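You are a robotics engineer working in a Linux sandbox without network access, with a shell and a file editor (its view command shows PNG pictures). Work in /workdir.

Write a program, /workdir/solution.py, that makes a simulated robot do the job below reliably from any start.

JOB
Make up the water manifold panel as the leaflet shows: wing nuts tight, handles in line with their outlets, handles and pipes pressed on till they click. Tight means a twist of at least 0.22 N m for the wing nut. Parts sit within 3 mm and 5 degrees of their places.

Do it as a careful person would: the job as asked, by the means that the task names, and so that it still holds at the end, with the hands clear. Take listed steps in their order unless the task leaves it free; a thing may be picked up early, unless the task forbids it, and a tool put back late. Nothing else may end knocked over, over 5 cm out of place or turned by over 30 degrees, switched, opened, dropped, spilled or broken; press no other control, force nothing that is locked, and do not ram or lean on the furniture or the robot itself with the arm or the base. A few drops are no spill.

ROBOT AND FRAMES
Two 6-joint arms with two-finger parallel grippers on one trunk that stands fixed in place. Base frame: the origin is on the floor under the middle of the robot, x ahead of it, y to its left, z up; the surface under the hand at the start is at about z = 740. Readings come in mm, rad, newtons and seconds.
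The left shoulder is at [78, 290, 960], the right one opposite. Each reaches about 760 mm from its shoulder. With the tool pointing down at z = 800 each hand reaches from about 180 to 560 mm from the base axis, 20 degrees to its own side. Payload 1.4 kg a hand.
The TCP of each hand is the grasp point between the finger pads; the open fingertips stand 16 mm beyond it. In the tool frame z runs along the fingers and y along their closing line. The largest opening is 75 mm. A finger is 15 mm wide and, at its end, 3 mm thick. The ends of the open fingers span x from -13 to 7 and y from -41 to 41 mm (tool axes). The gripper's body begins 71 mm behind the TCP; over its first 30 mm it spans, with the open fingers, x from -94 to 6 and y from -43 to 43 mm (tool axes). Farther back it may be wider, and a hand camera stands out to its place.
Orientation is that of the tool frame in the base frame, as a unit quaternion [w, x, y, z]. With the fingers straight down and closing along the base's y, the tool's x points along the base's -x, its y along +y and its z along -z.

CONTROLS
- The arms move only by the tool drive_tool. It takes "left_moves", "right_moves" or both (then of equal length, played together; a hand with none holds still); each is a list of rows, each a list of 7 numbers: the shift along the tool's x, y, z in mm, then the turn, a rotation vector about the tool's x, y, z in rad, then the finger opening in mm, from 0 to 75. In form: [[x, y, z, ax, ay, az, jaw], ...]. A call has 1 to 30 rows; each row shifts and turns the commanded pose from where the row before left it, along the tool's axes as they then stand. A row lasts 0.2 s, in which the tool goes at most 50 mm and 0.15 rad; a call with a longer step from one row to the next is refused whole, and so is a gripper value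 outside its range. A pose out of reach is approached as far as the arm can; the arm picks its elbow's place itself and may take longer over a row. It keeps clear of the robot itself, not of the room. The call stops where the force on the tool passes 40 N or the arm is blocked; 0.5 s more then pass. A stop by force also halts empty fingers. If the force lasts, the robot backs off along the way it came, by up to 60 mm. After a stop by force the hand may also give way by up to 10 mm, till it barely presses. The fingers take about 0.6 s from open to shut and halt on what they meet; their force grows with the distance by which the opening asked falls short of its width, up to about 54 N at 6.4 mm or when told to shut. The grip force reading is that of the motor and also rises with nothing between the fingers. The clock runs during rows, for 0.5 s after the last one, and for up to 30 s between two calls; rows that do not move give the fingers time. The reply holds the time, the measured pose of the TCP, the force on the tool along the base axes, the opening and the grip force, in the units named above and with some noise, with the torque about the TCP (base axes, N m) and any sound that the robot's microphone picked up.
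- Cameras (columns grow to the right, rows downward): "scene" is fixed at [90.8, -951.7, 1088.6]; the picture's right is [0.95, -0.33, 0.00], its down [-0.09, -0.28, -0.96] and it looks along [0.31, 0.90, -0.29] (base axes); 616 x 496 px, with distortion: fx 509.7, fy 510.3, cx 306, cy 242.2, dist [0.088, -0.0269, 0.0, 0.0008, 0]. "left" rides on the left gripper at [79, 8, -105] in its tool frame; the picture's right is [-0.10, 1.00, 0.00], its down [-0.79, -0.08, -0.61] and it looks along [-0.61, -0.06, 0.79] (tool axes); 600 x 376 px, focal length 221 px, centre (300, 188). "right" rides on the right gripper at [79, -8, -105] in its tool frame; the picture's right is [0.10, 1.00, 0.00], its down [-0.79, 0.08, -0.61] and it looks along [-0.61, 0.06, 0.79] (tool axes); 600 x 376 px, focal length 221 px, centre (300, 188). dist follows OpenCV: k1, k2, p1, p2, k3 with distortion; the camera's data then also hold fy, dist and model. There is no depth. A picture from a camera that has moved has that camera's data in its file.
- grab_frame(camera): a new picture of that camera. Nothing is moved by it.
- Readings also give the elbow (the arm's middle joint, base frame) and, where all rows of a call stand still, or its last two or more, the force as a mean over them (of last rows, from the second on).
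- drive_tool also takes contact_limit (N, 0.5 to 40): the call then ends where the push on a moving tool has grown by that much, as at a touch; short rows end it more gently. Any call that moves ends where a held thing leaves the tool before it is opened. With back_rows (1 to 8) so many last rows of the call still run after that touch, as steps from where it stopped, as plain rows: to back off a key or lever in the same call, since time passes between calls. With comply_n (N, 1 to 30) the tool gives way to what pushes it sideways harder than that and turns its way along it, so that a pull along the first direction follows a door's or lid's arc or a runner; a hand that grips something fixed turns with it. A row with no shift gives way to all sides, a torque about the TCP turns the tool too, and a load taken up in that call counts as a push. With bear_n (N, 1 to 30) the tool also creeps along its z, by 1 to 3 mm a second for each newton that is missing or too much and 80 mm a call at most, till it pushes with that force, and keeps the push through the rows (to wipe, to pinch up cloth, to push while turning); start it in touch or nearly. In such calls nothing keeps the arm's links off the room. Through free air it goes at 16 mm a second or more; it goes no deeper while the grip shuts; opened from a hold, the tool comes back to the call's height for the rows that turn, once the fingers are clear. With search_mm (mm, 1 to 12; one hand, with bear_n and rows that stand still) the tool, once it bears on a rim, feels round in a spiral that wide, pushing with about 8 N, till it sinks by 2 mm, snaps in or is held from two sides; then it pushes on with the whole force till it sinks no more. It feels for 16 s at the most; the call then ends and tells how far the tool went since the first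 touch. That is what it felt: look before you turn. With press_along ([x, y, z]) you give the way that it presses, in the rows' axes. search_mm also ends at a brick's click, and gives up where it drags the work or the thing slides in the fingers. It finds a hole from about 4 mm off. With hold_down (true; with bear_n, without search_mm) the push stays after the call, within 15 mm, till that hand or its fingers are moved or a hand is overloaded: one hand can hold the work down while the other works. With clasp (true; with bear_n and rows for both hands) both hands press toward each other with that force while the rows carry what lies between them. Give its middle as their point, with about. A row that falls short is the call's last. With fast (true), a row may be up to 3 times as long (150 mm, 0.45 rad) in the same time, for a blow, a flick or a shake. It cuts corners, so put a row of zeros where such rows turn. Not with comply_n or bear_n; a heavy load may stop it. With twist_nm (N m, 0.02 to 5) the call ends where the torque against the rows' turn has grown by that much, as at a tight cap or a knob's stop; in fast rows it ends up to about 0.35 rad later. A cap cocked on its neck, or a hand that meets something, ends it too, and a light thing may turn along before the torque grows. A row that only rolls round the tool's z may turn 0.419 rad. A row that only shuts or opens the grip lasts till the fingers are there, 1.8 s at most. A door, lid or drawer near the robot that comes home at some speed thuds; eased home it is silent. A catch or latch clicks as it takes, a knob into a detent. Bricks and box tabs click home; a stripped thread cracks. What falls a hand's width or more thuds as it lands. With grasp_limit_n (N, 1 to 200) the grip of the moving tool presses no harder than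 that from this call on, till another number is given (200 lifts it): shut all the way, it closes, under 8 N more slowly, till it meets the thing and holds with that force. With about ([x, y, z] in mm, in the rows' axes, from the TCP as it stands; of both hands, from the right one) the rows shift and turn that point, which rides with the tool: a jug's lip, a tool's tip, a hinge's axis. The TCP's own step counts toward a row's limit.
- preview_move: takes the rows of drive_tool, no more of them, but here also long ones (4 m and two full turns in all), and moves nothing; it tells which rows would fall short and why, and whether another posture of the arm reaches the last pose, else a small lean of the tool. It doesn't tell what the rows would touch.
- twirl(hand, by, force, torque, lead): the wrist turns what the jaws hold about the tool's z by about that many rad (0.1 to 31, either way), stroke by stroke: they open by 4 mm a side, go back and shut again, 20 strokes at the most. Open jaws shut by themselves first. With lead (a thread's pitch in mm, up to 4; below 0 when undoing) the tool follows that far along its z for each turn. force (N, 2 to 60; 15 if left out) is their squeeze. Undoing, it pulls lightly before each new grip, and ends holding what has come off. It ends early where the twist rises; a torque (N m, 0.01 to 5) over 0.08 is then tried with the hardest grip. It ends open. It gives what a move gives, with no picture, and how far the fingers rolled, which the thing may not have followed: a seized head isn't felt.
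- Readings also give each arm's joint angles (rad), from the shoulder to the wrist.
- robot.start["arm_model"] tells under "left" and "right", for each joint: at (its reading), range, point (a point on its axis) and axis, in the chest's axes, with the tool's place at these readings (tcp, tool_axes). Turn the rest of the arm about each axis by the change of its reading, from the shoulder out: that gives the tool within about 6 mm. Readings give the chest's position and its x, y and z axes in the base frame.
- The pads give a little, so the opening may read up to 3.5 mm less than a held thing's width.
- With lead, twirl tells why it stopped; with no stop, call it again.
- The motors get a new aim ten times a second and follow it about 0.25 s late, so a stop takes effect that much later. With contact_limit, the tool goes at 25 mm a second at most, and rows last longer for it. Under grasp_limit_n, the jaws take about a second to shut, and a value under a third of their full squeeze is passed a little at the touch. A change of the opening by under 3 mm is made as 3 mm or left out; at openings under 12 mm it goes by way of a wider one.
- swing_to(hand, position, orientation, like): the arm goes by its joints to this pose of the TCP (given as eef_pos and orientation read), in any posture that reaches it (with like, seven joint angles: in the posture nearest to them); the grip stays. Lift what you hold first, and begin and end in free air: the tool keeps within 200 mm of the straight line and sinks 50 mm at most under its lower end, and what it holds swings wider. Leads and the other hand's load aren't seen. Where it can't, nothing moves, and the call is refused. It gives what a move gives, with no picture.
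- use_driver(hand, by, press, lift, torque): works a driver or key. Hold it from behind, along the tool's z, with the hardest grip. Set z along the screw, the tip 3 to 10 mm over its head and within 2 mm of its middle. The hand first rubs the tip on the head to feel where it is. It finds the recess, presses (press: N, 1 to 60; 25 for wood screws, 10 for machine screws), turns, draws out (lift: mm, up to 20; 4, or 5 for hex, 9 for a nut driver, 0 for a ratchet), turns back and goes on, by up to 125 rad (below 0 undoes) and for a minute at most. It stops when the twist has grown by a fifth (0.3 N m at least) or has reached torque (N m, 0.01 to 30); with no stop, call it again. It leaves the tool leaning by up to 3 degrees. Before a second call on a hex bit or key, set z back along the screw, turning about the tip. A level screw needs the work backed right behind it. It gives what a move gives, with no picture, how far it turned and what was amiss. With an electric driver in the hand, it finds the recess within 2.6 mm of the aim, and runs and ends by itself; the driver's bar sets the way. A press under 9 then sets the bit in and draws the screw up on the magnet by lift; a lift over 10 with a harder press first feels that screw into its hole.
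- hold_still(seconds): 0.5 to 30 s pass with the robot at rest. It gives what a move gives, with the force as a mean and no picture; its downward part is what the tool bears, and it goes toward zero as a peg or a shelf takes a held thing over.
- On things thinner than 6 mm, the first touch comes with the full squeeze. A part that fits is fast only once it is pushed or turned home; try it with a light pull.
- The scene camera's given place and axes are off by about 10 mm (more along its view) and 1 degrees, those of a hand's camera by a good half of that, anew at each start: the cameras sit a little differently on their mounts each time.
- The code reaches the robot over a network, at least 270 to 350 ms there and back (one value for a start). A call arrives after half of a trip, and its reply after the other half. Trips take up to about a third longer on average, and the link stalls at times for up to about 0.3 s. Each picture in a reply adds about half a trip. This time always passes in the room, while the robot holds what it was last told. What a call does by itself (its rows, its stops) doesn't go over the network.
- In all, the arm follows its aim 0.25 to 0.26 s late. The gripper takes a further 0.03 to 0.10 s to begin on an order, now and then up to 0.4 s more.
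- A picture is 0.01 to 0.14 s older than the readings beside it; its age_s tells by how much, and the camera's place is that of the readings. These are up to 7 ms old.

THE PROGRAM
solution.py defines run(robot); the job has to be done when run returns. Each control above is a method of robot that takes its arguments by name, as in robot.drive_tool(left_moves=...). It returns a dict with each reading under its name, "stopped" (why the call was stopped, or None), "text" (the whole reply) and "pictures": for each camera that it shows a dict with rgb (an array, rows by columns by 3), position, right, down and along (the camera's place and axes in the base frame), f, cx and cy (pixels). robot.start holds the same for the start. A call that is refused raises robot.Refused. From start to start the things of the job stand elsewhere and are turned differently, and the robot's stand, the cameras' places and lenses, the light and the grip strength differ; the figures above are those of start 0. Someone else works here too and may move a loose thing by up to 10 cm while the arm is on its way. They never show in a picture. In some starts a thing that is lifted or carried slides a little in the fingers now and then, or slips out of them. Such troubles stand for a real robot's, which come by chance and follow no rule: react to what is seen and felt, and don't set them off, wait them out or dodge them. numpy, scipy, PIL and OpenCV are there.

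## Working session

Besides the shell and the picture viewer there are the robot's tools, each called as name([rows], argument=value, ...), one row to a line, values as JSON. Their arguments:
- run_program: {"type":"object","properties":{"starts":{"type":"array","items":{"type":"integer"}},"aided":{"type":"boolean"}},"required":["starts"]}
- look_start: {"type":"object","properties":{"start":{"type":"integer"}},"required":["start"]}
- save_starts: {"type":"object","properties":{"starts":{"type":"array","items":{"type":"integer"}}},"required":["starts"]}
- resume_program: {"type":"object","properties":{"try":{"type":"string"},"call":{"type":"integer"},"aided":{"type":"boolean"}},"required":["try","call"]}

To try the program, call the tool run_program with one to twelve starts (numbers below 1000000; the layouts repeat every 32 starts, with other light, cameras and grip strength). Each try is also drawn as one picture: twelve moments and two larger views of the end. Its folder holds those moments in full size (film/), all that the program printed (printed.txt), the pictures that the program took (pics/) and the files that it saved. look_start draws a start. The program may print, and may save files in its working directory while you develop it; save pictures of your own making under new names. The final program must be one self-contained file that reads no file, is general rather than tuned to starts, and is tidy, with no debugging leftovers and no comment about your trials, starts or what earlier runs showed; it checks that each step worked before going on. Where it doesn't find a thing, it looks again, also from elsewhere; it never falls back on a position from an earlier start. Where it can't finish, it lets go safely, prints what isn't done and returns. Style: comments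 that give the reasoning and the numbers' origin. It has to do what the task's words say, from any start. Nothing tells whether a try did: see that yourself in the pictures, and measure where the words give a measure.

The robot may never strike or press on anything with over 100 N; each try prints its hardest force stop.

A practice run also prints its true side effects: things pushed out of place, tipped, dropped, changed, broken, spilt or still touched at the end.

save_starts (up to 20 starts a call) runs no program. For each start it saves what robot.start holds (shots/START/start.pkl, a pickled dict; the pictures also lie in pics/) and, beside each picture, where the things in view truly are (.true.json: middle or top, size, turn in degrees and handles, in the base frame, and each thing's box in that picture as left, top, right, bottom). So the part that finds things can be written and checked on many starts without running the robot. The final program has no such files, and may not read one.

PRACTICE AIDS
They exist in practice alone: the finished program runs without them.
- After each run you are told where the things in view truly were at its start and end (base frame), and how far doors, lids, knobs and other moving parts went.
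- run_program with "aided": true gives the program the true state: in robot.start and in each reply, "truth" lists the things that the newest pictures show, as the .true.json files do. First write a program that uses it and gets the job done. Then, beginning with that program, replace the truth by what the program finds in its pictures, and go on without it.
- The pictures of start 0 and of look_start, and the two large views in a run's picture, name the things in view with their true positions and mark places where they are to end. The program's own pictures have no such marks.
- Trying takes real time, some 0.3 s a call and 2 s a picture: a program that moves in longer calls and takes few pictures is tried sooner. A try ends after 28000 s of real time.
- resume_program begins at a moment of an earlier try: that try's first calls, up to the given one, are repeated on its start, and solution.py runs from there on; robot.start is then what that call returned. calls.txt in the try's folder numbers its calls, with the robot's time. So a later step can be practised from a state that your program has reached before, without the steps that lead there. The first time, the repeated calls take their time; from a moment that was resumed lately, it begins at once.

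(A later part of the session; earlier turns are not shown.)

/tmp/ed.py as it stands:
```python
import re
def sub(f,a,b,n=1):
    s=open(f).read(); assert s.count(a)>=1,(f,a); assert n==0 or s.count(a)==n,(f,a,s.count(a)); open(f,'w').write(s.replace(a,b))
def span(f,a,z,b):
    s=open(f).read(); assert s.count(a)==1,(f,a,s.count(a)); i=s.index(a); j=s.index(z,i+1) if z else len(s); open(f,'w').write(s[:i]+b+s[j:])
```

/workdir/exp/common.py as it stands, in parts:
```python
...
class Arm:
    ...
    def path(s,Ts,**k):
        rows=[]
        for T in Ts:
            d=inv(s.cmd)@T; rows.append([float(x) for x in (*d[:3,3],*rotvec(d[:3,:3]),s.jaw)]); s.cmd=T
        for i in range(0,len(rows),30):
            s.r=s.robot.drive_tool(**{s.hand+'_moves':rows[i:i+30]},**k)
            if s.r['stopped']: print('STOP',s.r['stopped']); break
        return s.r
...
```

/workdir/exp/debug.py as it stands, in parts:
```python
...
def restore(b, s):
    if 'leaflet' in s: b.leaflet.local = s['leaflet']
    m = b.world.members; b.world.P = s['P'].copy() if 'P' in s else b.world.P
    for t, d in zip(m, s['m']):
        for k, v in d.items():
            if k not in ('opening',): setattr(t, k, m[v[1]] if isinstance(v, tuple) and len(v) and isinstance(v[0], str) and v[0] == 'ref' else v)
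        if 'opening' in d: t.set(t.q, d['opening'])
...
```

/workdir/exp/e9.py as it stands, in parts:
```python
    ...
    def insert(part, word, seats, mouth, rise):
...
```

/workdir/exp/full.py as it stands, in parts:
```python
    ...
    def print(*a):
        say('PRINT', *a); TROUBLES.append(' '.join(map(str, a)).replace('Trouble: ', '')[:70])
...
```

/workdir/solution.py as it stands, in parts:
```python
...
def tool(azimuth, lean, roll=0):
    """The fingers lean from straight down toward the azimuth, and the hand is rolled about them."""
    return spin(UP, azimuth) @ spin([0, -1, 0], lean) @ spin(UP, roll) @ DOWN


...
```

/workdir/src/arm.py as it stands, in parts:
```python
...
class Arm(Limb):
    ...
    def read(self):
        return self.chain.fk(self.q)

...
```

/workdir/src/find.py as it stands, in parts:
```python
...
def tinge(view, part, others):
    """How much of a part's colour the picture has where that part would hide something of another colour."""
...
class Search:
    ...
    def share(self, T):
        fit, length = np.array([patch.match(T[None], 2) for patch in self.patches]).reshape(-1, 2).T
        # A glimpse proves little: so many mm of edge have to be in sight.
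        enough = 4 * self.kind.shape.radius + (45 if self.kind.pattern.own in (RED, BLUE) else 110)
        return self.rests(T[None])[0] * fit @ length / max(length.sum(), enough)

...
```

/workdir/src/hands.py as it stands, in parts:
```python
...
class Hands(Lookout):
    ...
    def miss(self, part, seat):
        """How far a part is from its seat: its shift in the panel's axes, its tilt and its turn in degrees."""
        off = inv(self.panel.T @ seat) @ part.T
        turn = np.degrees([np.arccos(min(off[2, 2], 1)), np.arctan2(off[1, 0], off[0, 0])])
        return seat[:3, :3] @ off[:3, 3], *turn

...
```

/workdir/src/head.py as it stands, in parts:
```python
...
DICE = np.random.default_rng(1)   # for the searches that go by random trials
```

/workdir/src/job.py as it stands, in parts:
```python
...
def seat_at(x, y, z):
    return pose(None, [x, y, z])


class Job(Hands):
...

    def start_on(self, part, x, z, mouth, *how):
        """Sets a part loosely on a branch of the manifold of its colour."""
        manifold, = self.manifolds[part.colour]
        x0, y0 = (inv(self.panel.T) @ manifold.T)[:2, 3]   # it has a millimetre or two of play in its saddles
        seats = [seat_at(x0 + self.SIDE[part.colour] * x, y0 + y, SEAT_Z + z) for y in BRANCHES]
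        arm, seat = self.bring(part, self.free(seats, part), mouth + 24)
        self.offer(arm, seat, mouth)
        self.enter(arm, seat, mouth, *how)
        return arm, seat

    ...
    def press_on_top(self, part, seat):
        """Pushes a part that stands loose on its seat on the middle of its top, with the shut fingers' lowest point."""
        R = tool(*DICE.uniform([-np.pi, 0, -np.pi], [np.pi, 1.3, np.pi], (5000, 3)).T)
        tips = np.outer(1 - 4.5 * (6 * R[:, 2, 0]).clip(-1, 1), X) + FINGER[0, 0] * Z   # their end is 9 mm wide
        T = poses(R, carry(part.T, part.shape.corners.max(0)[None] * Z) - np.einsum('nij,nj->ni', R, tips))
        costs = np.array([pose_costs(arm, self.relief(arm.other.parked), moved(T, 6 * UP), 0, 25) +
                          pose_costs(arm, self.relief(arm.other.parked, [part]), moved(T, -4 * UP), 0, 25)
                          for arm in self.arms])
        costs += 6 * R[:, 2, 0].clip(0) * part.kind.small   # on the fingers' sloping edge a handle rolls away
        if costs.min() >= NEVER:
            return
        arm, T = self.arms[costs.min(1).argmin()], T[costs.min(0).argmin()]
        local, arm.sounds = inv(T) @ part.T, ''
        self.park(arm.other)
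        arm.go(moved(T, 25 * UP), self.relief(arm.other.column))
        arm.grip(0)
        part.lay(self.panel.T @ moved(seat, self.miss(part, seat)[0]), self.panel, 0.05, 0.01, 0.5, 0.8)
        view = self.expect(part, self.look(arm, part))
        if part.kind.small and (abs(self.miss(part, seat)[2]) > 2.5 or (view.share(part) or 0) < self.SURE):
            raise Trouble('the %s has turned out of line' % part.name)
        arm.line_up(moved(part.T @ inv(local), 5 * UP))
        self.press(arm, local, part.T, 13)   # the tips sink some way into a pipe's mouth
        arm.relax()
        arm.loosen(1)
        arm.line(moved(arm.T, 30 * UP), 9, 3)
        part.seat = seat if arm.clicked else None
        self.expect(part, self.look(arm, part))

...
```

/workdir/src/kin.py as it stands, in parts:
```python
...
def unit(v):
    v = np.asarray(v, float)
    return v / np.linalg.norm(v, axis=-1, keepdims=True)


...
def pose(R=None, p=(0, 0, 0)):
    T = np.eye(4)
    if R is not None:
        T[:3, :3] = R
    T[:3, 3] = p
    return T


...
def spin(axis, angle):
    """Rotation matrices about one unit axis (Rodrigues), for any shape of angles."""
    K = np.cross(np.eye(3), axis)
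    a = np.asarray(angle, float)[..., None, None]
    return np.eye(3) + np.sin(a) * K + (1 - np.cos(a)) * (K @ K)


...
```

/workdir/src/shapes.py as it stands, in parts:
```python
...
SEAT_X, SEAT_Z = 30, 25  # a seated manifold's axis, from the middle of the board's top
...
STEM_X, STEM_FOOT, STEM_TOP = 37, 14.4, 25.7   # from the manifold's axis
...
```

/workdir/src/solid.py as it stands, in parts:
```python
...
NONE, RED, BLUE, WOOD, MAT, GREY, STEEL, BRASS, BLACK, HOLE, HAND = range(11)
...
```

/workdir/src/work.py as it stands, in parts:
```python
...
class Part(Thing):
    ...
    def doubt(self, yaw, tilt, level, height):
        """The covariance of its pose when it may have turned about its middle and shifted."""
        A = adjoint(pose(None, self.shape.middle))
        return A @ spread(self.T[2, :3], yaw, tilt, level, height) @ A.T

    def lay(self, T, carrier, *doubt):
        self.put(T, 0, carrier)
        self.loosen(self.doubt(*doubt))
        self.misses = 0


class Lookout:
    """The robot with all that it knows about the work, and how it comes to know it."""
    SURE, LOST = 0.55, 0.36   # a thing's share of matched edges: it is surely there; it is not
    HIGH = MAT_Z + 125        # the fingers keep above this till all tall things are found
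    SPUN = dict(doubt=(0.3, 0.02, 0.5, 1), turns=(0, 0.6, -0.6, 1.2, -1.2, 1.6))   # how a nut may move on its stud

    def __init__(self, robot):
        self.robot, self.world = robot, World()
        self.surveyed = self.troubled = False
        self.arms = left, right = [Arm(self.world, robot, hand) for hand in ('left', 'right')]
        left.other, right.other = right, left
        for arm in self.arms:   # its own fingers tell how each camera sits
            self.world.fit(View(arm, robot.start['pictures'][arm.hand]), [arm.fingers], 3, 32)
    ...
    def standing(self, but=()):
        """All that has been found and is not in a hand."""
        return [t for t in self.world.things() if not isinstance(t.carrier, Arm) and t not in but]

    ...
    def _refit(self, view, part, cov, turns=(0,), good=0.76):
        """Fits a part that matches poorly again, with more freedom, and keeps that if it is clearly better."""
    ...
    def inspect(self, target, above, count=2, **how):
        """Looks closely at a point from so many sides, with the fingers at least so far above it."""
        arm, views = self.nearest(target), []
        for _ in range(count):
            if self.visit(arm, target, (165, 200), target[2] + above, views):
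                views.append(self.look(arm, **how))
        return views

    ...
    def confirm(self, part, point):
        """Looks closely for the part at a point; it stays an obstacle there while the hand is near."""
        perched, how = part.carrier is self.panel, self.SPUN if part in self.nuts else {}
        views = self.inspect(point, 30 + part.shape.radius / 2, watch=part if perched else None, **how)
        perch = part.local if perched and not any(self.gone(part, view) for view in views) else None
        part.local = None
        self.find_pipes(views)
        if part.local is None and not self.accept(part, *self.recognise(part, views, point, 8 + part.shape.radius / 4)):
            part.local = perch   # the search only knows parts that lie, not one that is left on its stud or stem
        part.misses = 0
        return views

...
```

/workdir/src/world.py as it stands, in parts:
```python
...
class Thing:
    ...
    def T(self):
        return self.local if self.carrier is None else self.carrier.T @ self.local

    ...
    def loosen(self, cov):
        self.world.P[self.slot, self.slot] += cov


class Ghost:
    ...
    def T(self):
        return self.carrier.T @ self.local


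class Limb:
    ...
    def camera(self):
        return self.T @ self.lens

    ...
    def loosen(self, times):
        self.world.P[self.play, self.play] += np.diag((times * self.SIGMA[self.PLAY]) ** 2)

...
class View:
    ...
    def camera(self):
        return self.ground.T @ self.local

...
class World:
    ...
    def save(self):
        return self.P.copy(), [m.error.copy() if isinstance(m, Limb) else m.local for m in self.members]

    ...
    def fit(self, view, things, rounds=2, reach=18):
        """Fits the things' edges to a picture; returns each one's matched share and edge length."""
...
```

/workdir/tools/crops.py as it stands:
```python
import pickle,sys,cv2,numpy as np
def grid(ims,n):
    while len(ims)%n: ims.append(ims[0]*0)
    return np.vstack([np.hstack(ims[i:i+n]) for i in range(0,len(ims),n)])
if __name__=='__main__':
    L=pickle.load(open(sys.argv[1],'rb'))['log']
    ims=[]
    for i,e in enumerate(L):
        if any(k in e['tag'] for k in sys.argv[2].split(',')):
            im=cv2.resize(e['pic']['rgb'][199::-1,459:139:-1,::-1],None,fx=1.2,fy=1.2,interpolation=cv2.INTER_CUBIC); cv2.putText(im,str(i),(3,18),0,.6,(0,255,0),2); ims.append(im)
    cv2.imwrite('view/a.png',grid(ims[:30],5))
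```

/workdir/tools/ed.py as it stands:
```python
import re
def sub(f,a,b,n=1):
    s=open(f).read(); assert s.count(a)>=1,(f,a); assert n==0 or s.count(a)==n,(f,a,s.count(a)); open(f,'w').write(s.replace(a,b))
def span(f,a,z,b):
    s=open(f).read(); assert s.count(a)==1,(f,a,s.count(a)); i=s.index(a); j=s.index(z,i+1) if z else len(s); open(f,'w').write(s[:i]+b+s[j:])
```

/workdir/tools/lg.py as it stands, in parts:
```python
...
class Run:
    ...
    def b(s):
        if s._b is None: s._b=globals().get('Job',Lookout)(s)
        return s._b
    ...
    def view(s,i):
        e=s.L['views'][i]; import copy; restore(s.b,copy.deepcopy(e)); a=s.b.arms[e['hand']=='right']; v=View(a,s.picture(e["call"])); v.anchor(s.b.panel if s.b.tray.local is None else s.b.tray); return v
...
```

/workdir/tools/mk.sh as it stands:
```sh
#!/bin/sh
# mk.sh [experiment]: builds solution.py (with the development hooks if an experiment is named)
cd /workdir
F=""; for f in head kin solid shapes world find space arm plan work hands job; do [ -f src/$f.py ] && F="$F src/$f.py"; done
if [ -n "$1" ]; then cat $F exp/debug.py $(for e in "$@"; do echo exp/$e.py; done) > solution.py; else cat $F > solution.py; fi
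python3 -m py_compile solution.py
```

View /workdir/view/a.png

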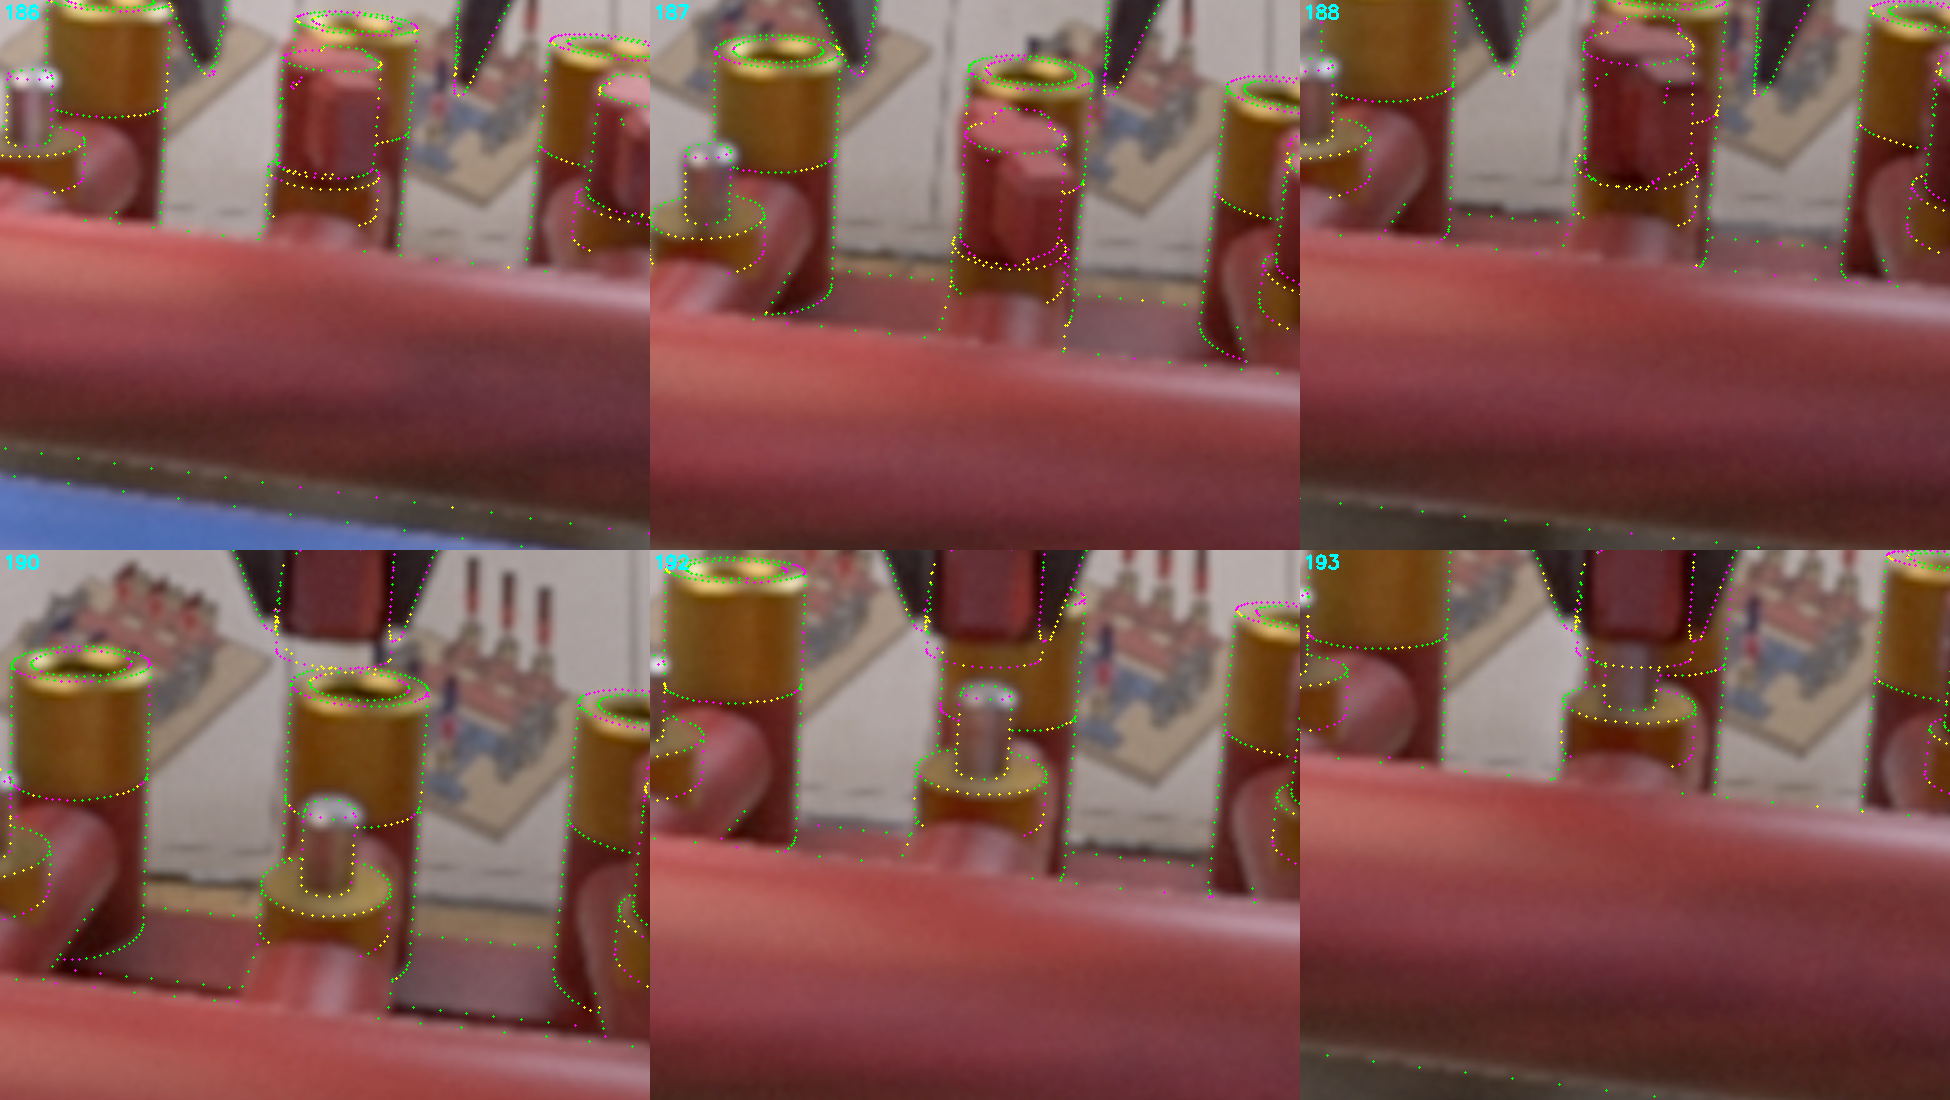

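```bash
cd /workdir; cat > tools/yawtest.py <<'EOF'
exec(open("/workdir/tools/lg.py").read().split("if __na"+"me")[0])
name=sys.argv[1]; r=Run(name); b=r.b; w=b.world
for i in eval(sys.argv[2]):
    v=r.view(i); m=b.manifolds[RED][0]; x0,y0=(inv(b.panel.T)@m.T)[:2,3]
    seat=seat_at(x0+STEM_X,y0,SEAT_Z+STEM_FOOT+2); T=b.panel.T@seat
    cands=[p for p in b.handles[RED] if p.local is None or p.seat is None or np.linalg.norm(p.T[:3,3]-T[:3,3])<20]
    p=min(cands,key=lambda p: 99 if p.local is None else np.linalg.norm(p.T[:3,3]-T[:3,3]))
    s=unit(v.camera[:3,3]-T[:3,3]); d=np.linalg.norm(v.camera[:3,3]-T[:3,3])
    if d>260: continue
    w.P[:]=0; v.limb.loosen(0.7); out=[]
    saved=w.save()
    for y in (-40,-20,-10,0,10,20,40):
        w.restore(saved); p.lay(T@pose(spin(Z,np.radians(y))),b.panel,0.12,0.01,0.5,0.8)
        q=w.fit(v,[p],3).get(p,(0,0)); out.append('%4.0f/%.2f/%.2f'%(b.miss(p,seat)[2],q[0],tinge(v,p,b.standing([p]))))
    print(i,'d%.0f'%d,(s@b.panel.T[:3,:3]).round(1),' '.join(out))
EOF
(OMP_NUM_THREADS=1 python3 tools/yawtest.py 036_start87 "[167,207,208,211,212,215,216,219,220,224,225]" > /tmp/a.txt 2>&1 &  OMP_NUM_THREADS=1 python3 tools/yawtest.py 038_start72 "[186,187,188,194]"; OMP_NUM_THREADS=1 python3 tools/yawtest.py 037_start87 "[0,1,2,3,13]"; wait); cat /tmp/a.txt
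python3 - <<'EOF'
import re,glob
# how often a handle needs a second press, and true yaw at the end of each fit
for f in sorted(glob.glob('/workdir/runs/03[3-8]*/trace.txt')):
    L=open(f).read().split('\n'); step=''; out=[]; last=''; nc=0
    for l in L:
        if 'STEP' in l: step=l
        if 'handle' in step and ' look ' in l: last=l
        if 'handle has not clicked' in l or 'out of line' in l:
            m=re.search(r'yaw (-?\d+)',last); out.append('NC(%s)'%(m and m.group(1)))
        if 'MARK' in l and 'fit_handle' in step:
            m=re.search(r'yaw (-?\d+)',last); out.append(m.group(1) if m else '?')
    print(f.split('/')[3],' '.join(out))
EOF
```

```text
186 d182 [-1.  -0.1  0.3]  -26/0.33/0.84  -26/0.29/0.84   -4/0.46/1.00    0/0.59/1.00   15/0.62/1.00   19/0.64/1.00   28/0.52/0.95
187 d182 [-0.9 -0.   0.4]  -39/0.23/0.76  -17/0.29/0.95   -7/0.28/1.00    2/0.25/1.00   19/0.57/1.00   19/0.54/1.00   27/0.38/0.99
188 d166 [-0.9 -0.1  0.3]  -37/0.24/0.76  -17/0.30/0.91   -4/0.32/0.96   -2/0.37/0.96   20/0.63/0.96   20/0.63/0.97   20/0.64/0.97
194 d179 [-1.  -0.1  0.2]  -25/0.33/0.76  -23/0.34/0.78   -1/0.64/0.93   -1/0.63/0.93    7/0.63/0.92   15/0.56/0.93   31/0.55/0.83
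0 d193 [-0.5  0.2  0.8]  -39/0.41/0.87  -14/0.38/0.98  -10/0.36/1.00   -1/0.48/1.00   -0/0.43/1.00   22/0.26/0.89   41/0.27/0.77
1 d197 [-0.3 -0.3  0.9]  -39/0.28/0.87  -25/0.29/0.94   -6/0.47/1.00   -1/0.64/1.00    3/0.47/1.00   21/0.29/1.00   40/0.41/0.94
2 d165 [-0.9 -0.   0.4]  -38/0.22/0.78  -17/0.38/0.99   -7/0.49/1.00    2/0.50/1.00    6/0.36/1.00   15/0.48/1.00   42/0.20/0.77
3 d150 [-0.9 -0.   0.3]  -38/0.32/0.74  -17/0.44/0.92   -6/0.45/1.00   -3/0.63/1.00   11/0.57/1.00   16/0.59/1.00   37/0.31/0.81
13 d162 [-0.9 -0.1  0.4]  -31/0.25/0.79  -23/0.27/0.89   -1/0.58/1.00   -1/0.58/1.00    8/0.40/1.00   17/0.41/1.00   39/0.22/0.83
167 d157 [-0.9 -0.   0.3]  -36/0.37/0.74  -17/0.39/0.91   -5/0.62/1.00   -4/0.65/1.00   11/0.64/1.00   17/0.63/1.00   40/0.38/0.80
207 d187 [-0.6  0.   0.8]  -37/0.30/0.77  -14/0.47/0.90   -7/0.43/0.97   -2/0.55/1.00    7/0.37/0.95   22/0.39/0.87   39/0.29/0.77
208 d185 [-0.2 -0.6  0.8]  -37/0.51/0.95  -19/0.46/0.97  -13/0.53/1.00   -3/0.57/1.00   -4/0.56/1.00   19/0.46/1.00   43/0.39/0.98
211 d201 [-0.4 -0.4  0.8]  -38/0.31/0.89  -23/0.36/0.95   -2/0.58/1.00   -2/0.56/1.00   11/0.46/1.00   23/0.51/0.98   39/0.36/0.93
215 d172 [-0.  -0.1  1. ]  -39/0.27/0.81  -19/0.30/0.92   -4/0.57/1.00   -0/0.62/1.00    9/0.34/1.00   17/0.34/0.92   40/0.28/0.77
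216 d175 [-0.7 -0.2  0.7]  -45/0.38/0.91  -19/0.28/0.94   -1/0.66/1.00   -2/0.65/1.00    7/0.45/1.00   19/0.41/0.90   36/0.37/0.82
219 d253 [-0.6 -0.4  0.7]  -35/0.23/0.99  -20/0.20/0.99   -4/0.41/1.00    1/0.44/1.00    2/0.44/1.00   17/0.28/0.96   40/0.24/0.90
224 d181 [-0.4 -0.   0.9]  -42/0.29/0.75  -21/0.37/0.88   -8/0.50/0.99   -1/0.68/1.00   12/0.47/0.97   13/0.50/0.97   39/0.26/0.83
225 d187 [-0.1  0.5  0.9]  -38/0.38/0.92  -14/0.32/1.00   -3/0.58/1.00   -1/0.59/1.00   13/0.34/1.00   17/0.35/0.97   38/0.26/0.91
033_start10 0 0 0 0 0 ?
033_start31 -1 0 -1 0 -1 ?
033_start35 0 0 0 -1 ? 0
033_start7 0 0 0 ? 0 -1
034_start1 0 0 0 ? 0 0
034_start11 0 0 0 ? 0 0
034_start12 1 1 0 1 ? 0
034_start9 -1 0 -1 0 -1 ?
035_start13 0 0 0 ? 0 -1
035_start17 0 1 1 0 ? 0
035_start20 0 1 1 0 ? 0
035_start21 0 -1 0 0 -1 ?
035_start22 0 0 -1 ? 0 0
035_start25 0 0
035_start26 0 0 0 ? 0 2
035_start27 -1 2 0 0 ? -1
036_start47 0 0 -3 0 ? 0
036_start48 -1 0 -1 ? -1 -1
036_start56 -1 -1 0 -1 ? 0
036_start57 0 -1 0 ? 0 0
036_start59 -1 0 0 -1 ? 0
036_start60 0 0 -1 0 ? -1
036_start64 0 0 0 ? 0 0
036_start87 0 NC(-1) -2 ? 0 0
037_start87 1 2
038_start119 0 1 NC(1) 0 0 0 ?
038_start66 0 0 0 0 1 ?
038_start68 0 0 0 0 ? 0
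038_start69 0 ? 0 0 0 0
038_start70 0 -1 0 0 ? 0
038_start72 1 NC(20) 5 0 -1 -1 ?
038_start82 0 0 -1 ? 0 0
038_start83 0 -1 0 0 ? 0
```

```bash
cd /workdir; cat > tools/yawtest2.py <<'EOF'
exec(open("/workdir/tools/lg.py").read().split("if __na"+"me")[0])
name=sys.argv[1]; r=Run(name); b=r.b; w=b.world
HOW=[b.SPUN, dict(doubt=(0.12,0.01,0.5,0.8),turns=(0,0.25,-0.25,0.5,-0.5,0.8,-0.8))]
for pair in eval(sys.argv[2]):
  for how in HOW:
    out=[]
    for y in (-40,-20,-8,0,0,8,20,40):
        local=None
        for i in pair:
            v=r.view(i); m=b.manifolds[RED][0]; x0,y0=(inv(b.panel.T)@m.T)[:2,3]
            seat=seat_at(x0+STEM_X,y0,SEAT_Z+STEM_FOOT+2); T=b.panel.T@seat
            cands=[p for p in b.handles[RED] if p.local is None or p.seat is None]
            p=min(cands,key=lambda p: 99 if p.local is None else np.linalg.norm(p.T[:3,3]-T[:3,3]))
            w.P[:]=0; v.limb.loosen(0.7)
            p.lay(T@pose(spin(Z,np.radians(y))),b.panel,0.1,0.01,0.5,0.8)
            if local is not None: p.local=local; w.P[p.slot,p.slot]=cov
            v.report=w.fit(v,[p]); b._refit(v,p,p.doubt(*how['doubt']),how['turns']); local,cov=p.local,w.P[p.slot,p.slot].copy()
        out.append('%4.0f/%.2f'%(b.miss(p,seat)[2],v.share(p)))
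    print(pair,len(how['turns']),' '.join(out))
EOF
(OMP_NUM_THREADS=1 python3 tools/yawtest2.py 036_start87 "[(207,208),(215,216),(224,225)]" > /tmp/a.txt 2>&1 &  OMP_NUM_THREADS=1 python3 tools/yawtest2.py 037_start87 "[(0,1),(1,0)]"; wait); cat /tmp/a.txt
```

```text
(0, 1) 6   -1/0.64   -1/0.63   -3/0.60   -1/0.63   -1/0.63   -1/0.64   -1/0.65   -1/0.63
(0, 1) 7   -2/0.67   -1/0.67   -3/0.60   -1/0.63   -1/0.63   -1/0.64   -1/0.63   -1/0.63
(1, 0) 6   -1/0.49   -1/0.49   -1/0.49   -1/0.48   -1/0.48    0/0.42  -10/0.39   -1/0.49
(1, 0) 7   -1/0.48   -1/0.49   -1/0.49   -1/0.49   -1/0.48    0/0.42   -1/0.49   -1/0.49
(207, 208) 6   -2/0.59   -4/0.65   -3/0.59   -2/0.60   -2/0.61    2/0.57   -4/0.58   -4/0.57
(207, 208) 7   -3/0.61  -14/0.48   -3/0.60   -2/0.61   -2/0.61    2/0.55   -3/0.59   -3/0.58
(215, 216) 6   -1/0.71   -2/0.64   -2/0.65   -0/0.65   -0/0.64    1/0.61    1/0.60   -0/0.63
(215, 216) 7    1/0.56   -2/0.65   -2/0.72   -0/0.64   -0/0.66    1/0.58    0/0.61   -1/0.69
(224, 225) 6   -3/0.59   -3/0.60   -2/0.59   -1/0.60   -1/0.59   -2/0.61   12/0.32    3/0.53
(224, 225) 7   -1/0.61   -1/0.59   -1/0.60   -1/0.60   -1/0.60   -1/0.60   -1/0.60   -2/0.60
```

```bash
cd /workdir; python3 - <<'EOF'
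import sys; sys.path.insert(0,'/workdir/tools')
from ed import sub, span
sub('src/work.py', '''1.6))   # how a nut may move on its stud''', '''1.6))   # of a part loose on a stud or stem''')
sub('src/work.py', '''self.SPUN if part in self.nuts else {}''', '''self.SPUN if part.kind.small else {}''')
sub('src/job.py', '''    def start_on(self, part, x, z, mouth, *how):
        """Sets a part loosely on a branch of the manifold of its colour."""
''', '''    def sight(self, part):
        """Looks from above at a handle left loose on its stem: seen along its blades, a turn hardly shows."""
        if part.kind.small and part.carrier is self.panel and part.local is not None:
            part.loosen(part.doubt(0.1, 0, 0, 0))
            self.inspect(part.middle, 30 + part.shape.radius / 2, watch=part, **self.SPUN)

    def start_on(self, part, x, z, mouth, *how):
        """Sets a part loosely on a branch of the manifold of its colour."""
        self.sight(part)
''')
sub('src/job.py', '''        R = tool(*DICE.uniform([-np.pi, 0, -np.pi], [np.pi, 1.3, np.pi], (5000, 3)).T)
''', '''        self.sight(part)
        if part.kind.small and abs(self.miss(part, seat)[2]) > 2.5:
            return
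        R = tool(*DICE.uniform([-np.pi, 0, -np.pi], [np.pi, 1.3, np.pi], (5000, 3)).T)
''')
EOF
sed -n '/def sight/,/def fit_pipe/p' src/job.py; sh tools/mk.sh; awk 'length>120' solution.py | wc -l; wc -l solution.py; cat src/head.py; grep -n "open(\|pickle\|truth" solution.py
```

```text
    def sight(self, part):
        """Looks from above at a handle left loose on its stem: seen along its blades, a turn hardly shows."""
        if part.kind.small and part.carrier is self.panel and part.local is not None:
            part.loosen(part.doubt(0.1, 0, 0, 0))
            self.inspect(part.middle, 30 + part.shape.radius / 2, watch=part, **self.SPUN)

    def start_on(self, part, x, z, mouth, *how):
        """Sets a part loosely on a branch of the manifold of its colour."""
        self.sight(part)
        manifold, = self.manifolds[part.colour]
        x0, y0 = (inv(self.panel.T) @ manifold.T)[:2, 3]   # it has a millimetre or two of play in its saddles
        seats = [seat_at(x0 + self.SIDE[part.colour] * x, y0 + y, SEAT_Z + z) for y in BRANCHES]
        arm, seat = self.bring(part, self.free(seats, part), mouth + 24)
        self.offer(arm, seat, mouth)
        self.enter(arm, seat, mouth, *how)
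        return arm, seat

    def press(self, arm, local, place, depth):
        """Pushes straight down till it clicks, by so many mm at most."""
        with suppress(Trouble):   # a stop by force only ends the push
            self.lower(arm, local, place, -depth, 7, 45, 0)
        self.panel.loosen(spread(Z, 0.004, 0, 0.7, 0))

    def press_home(self, arm, seat):
        """Presses the held part on till it clicks. Then it is fast: a pull would take the panel along."""
        part = arm.held
        part.presses += 1
        self.press(arm, part.local, self.panel.T @ seat, 8)
        try:
            self.let_go(arm, self.panel.T @ seat, self.panel, 0.08, 0.015, 0.5, 1.2)
        finally:   # only now, since the fingers may lever it off again as the soft wrist springs back
            part.seat = seat if arm.clicked else None
        # The pads slide at about 25 N, and a click may take more. A bare push may turn a handle,
        # so that is first gripped anew.
        if part.seat is None and (part.presses > 1 or not part.kind.small):
            self.press_on_top(part, seat)
        if part.seat is None:
            raise Trouble('the %s has not clicked' % part.name)

    def press_on_top(self, part, seat):
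        """Pushes a part that stands loose on its seat on the middle of its top, with the shut fingers' lowest point."""
        self.sight(part)
        if part.kind.small and abs(self.miss(part, seat)[2]) > 2.5:
            return
        R = tool(*DICE.uniform([-np.pi, 0, -np.pi], [np.pi, 1.3, np.pi], (5000, 3)).T)
        tips = np.outer(1 - 4.5 * (6 * R[:, 2, 0]).clip(-1, 1), X) + FINGER[0, 0] * Z   # their end is 9 mm wide
        T = poses(R, carry(part.T, part.shape.corners.max(0)[None] * Z) - np.einsum('nij,nj->ni', R, tips))
        costs = np.array([pose_costs(arm, self.relief(arm.other.parked), moved(T, 6 * UP), 0, 25) +
                          pose_costs(arm, self.relief(arm.other.parked, [part]), moved(T, -4 * UP), 0, 25)
                          for arm in self.arms])
        costs += 6 * R[:, 2, 0].clip(0) * part.kind.small   # on the fingers' sloping edge a handle rolls away
        if costs.min() >= NEVER:
            return
        arm, T = self.arms[costs.min(1).argmin()], T[costs.min(0).argmin()]
        local, arm.sounds = inv(T) @ part.T, ''
        self.park(arm.other)
        arm.go(moved(T, 25 * UP), self.relief(arm.other.column))
        arm.grip(0)
        part.lay(self.panel.T @ moved(seat, self.miss(part, seat)[0]), self.panel, 0.05, 0.01, 0.5, 0.8)
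        view = self.expect(part, self.look(arm, part))
        if part.kind.small and (abs(self.miss(part, seat)[2]) > 2.5 or (view.share(part) or 0) < self.SURE):
            raise Trouble('the %s has turned out of line' % part.name)
        arm.line_up(moved(part.T @ inv(local), 5 * UP))
        self.press(arm, local, part.T, 13)   # the tips sink some way into a pipe's mouth
        arm.relax()
        arm.loosen(1)
        arm.line(moved(arm.T, 30 * UP), 9, 3)
        part.seat = seat if arm.clicked else None
        self.expect(part, self.look(arm, part))

    def fit_handle(self, part):
        """Once clicked it can't be turned, so it is pressed only when it is seen in line."""
        stem = STEM_X, STEM_FOOT, STEM_TOP - STEM_FOOT, 3.5
        arm, seat = self.start_on(part, *stem)
        if lean_of(arm.T) > 0.8 and not arm.clicked:   # the stem keeps it upright for a steeper grip
            self.let_go(arm, self.panel.T @ moved(seat, 2 * UP), self.panel, 0.15, 0.03, 0.7, 1.5)
            arm, seat = self.start_on(part, *stem)
        for _ in range(5):
            shift, _, turn = self.miss(part, seat)
            if abs(turn) < 1.4 or arm.clicked:
                return self.press_home(arm, seat)
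            arm.settle(self.over(arm, self.panel.T @ seat, shift[2]), 1.6)
            arm.loosen(1)
            self.expect(part, self.look(arm))
        raise Trouble('the %s does not come into line' % part.name)

    def fit_pipe(self, part):
0
2820 solution.py
"""Makes up the water manifold panel in the leaflet's order: manifolds, clamp bars, wing nuts, handles, pipes.

The readings are some millimetres and degrees off, and the parts fit to about one millimetre, so
nothing is aimed by the readings alone. All things are modelled as solids, and one Kalman filter
holds their poses together with each arm's errors. Each picture of a hand's camera corrects both by
matching the models' edges, which puts a held part and its seat into one frame just before they meet.

A part that lies the wrong way is set down and gripped anew till a hand can seat it. Each step is
checked by a picture, a click or the twist; one that fails raises Trouble, and the program then
empties the hands, looks again and takes the step up anew. Units are mm, rad, N and kg.
"""
from collections import Counter
from contextlib import suppress

import cv2
import numpy as np
from numpy.linalg import inv
from scipy.linalg import block_diag
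from scipy.ndimage import gaussian_filter1d, maximum_filter1d
from scipy.spatial import ConvexHull
from scipy.spatial.distance import cdist
from scipy.spatial.transform import Rotation as Rot

DICE = np.random.default_rng(1)   # for the searches that go by random trials
```

```bash
cd /workdir; mkdir -p bak/ctx21b; cp src/*.py solution.py bak/ctx21b/; python3 - <<'EOF'
import symtable,builtins
src=open('/workdir/solution.py').read(); ns={}; exec(compile(src,'s','exec'),ns)
def walk(t):
    for s in t.get_symbols():
        if s.is_global() and s.is_referenced() and s.get_name() not in ns and not hasattr(builtins,s.get_name()): print('undefined',s.get_name(),t.get_name())
    for c in t.get_children(): walk(c)
walk(symtable.symtable(src,'s','exec')); print('names ok', ns['run'].__code__.co_firstlineno)
EOF
```

```text
undefined x top
undefined self top
undefined p top
undefined step top
names ok 2812
```

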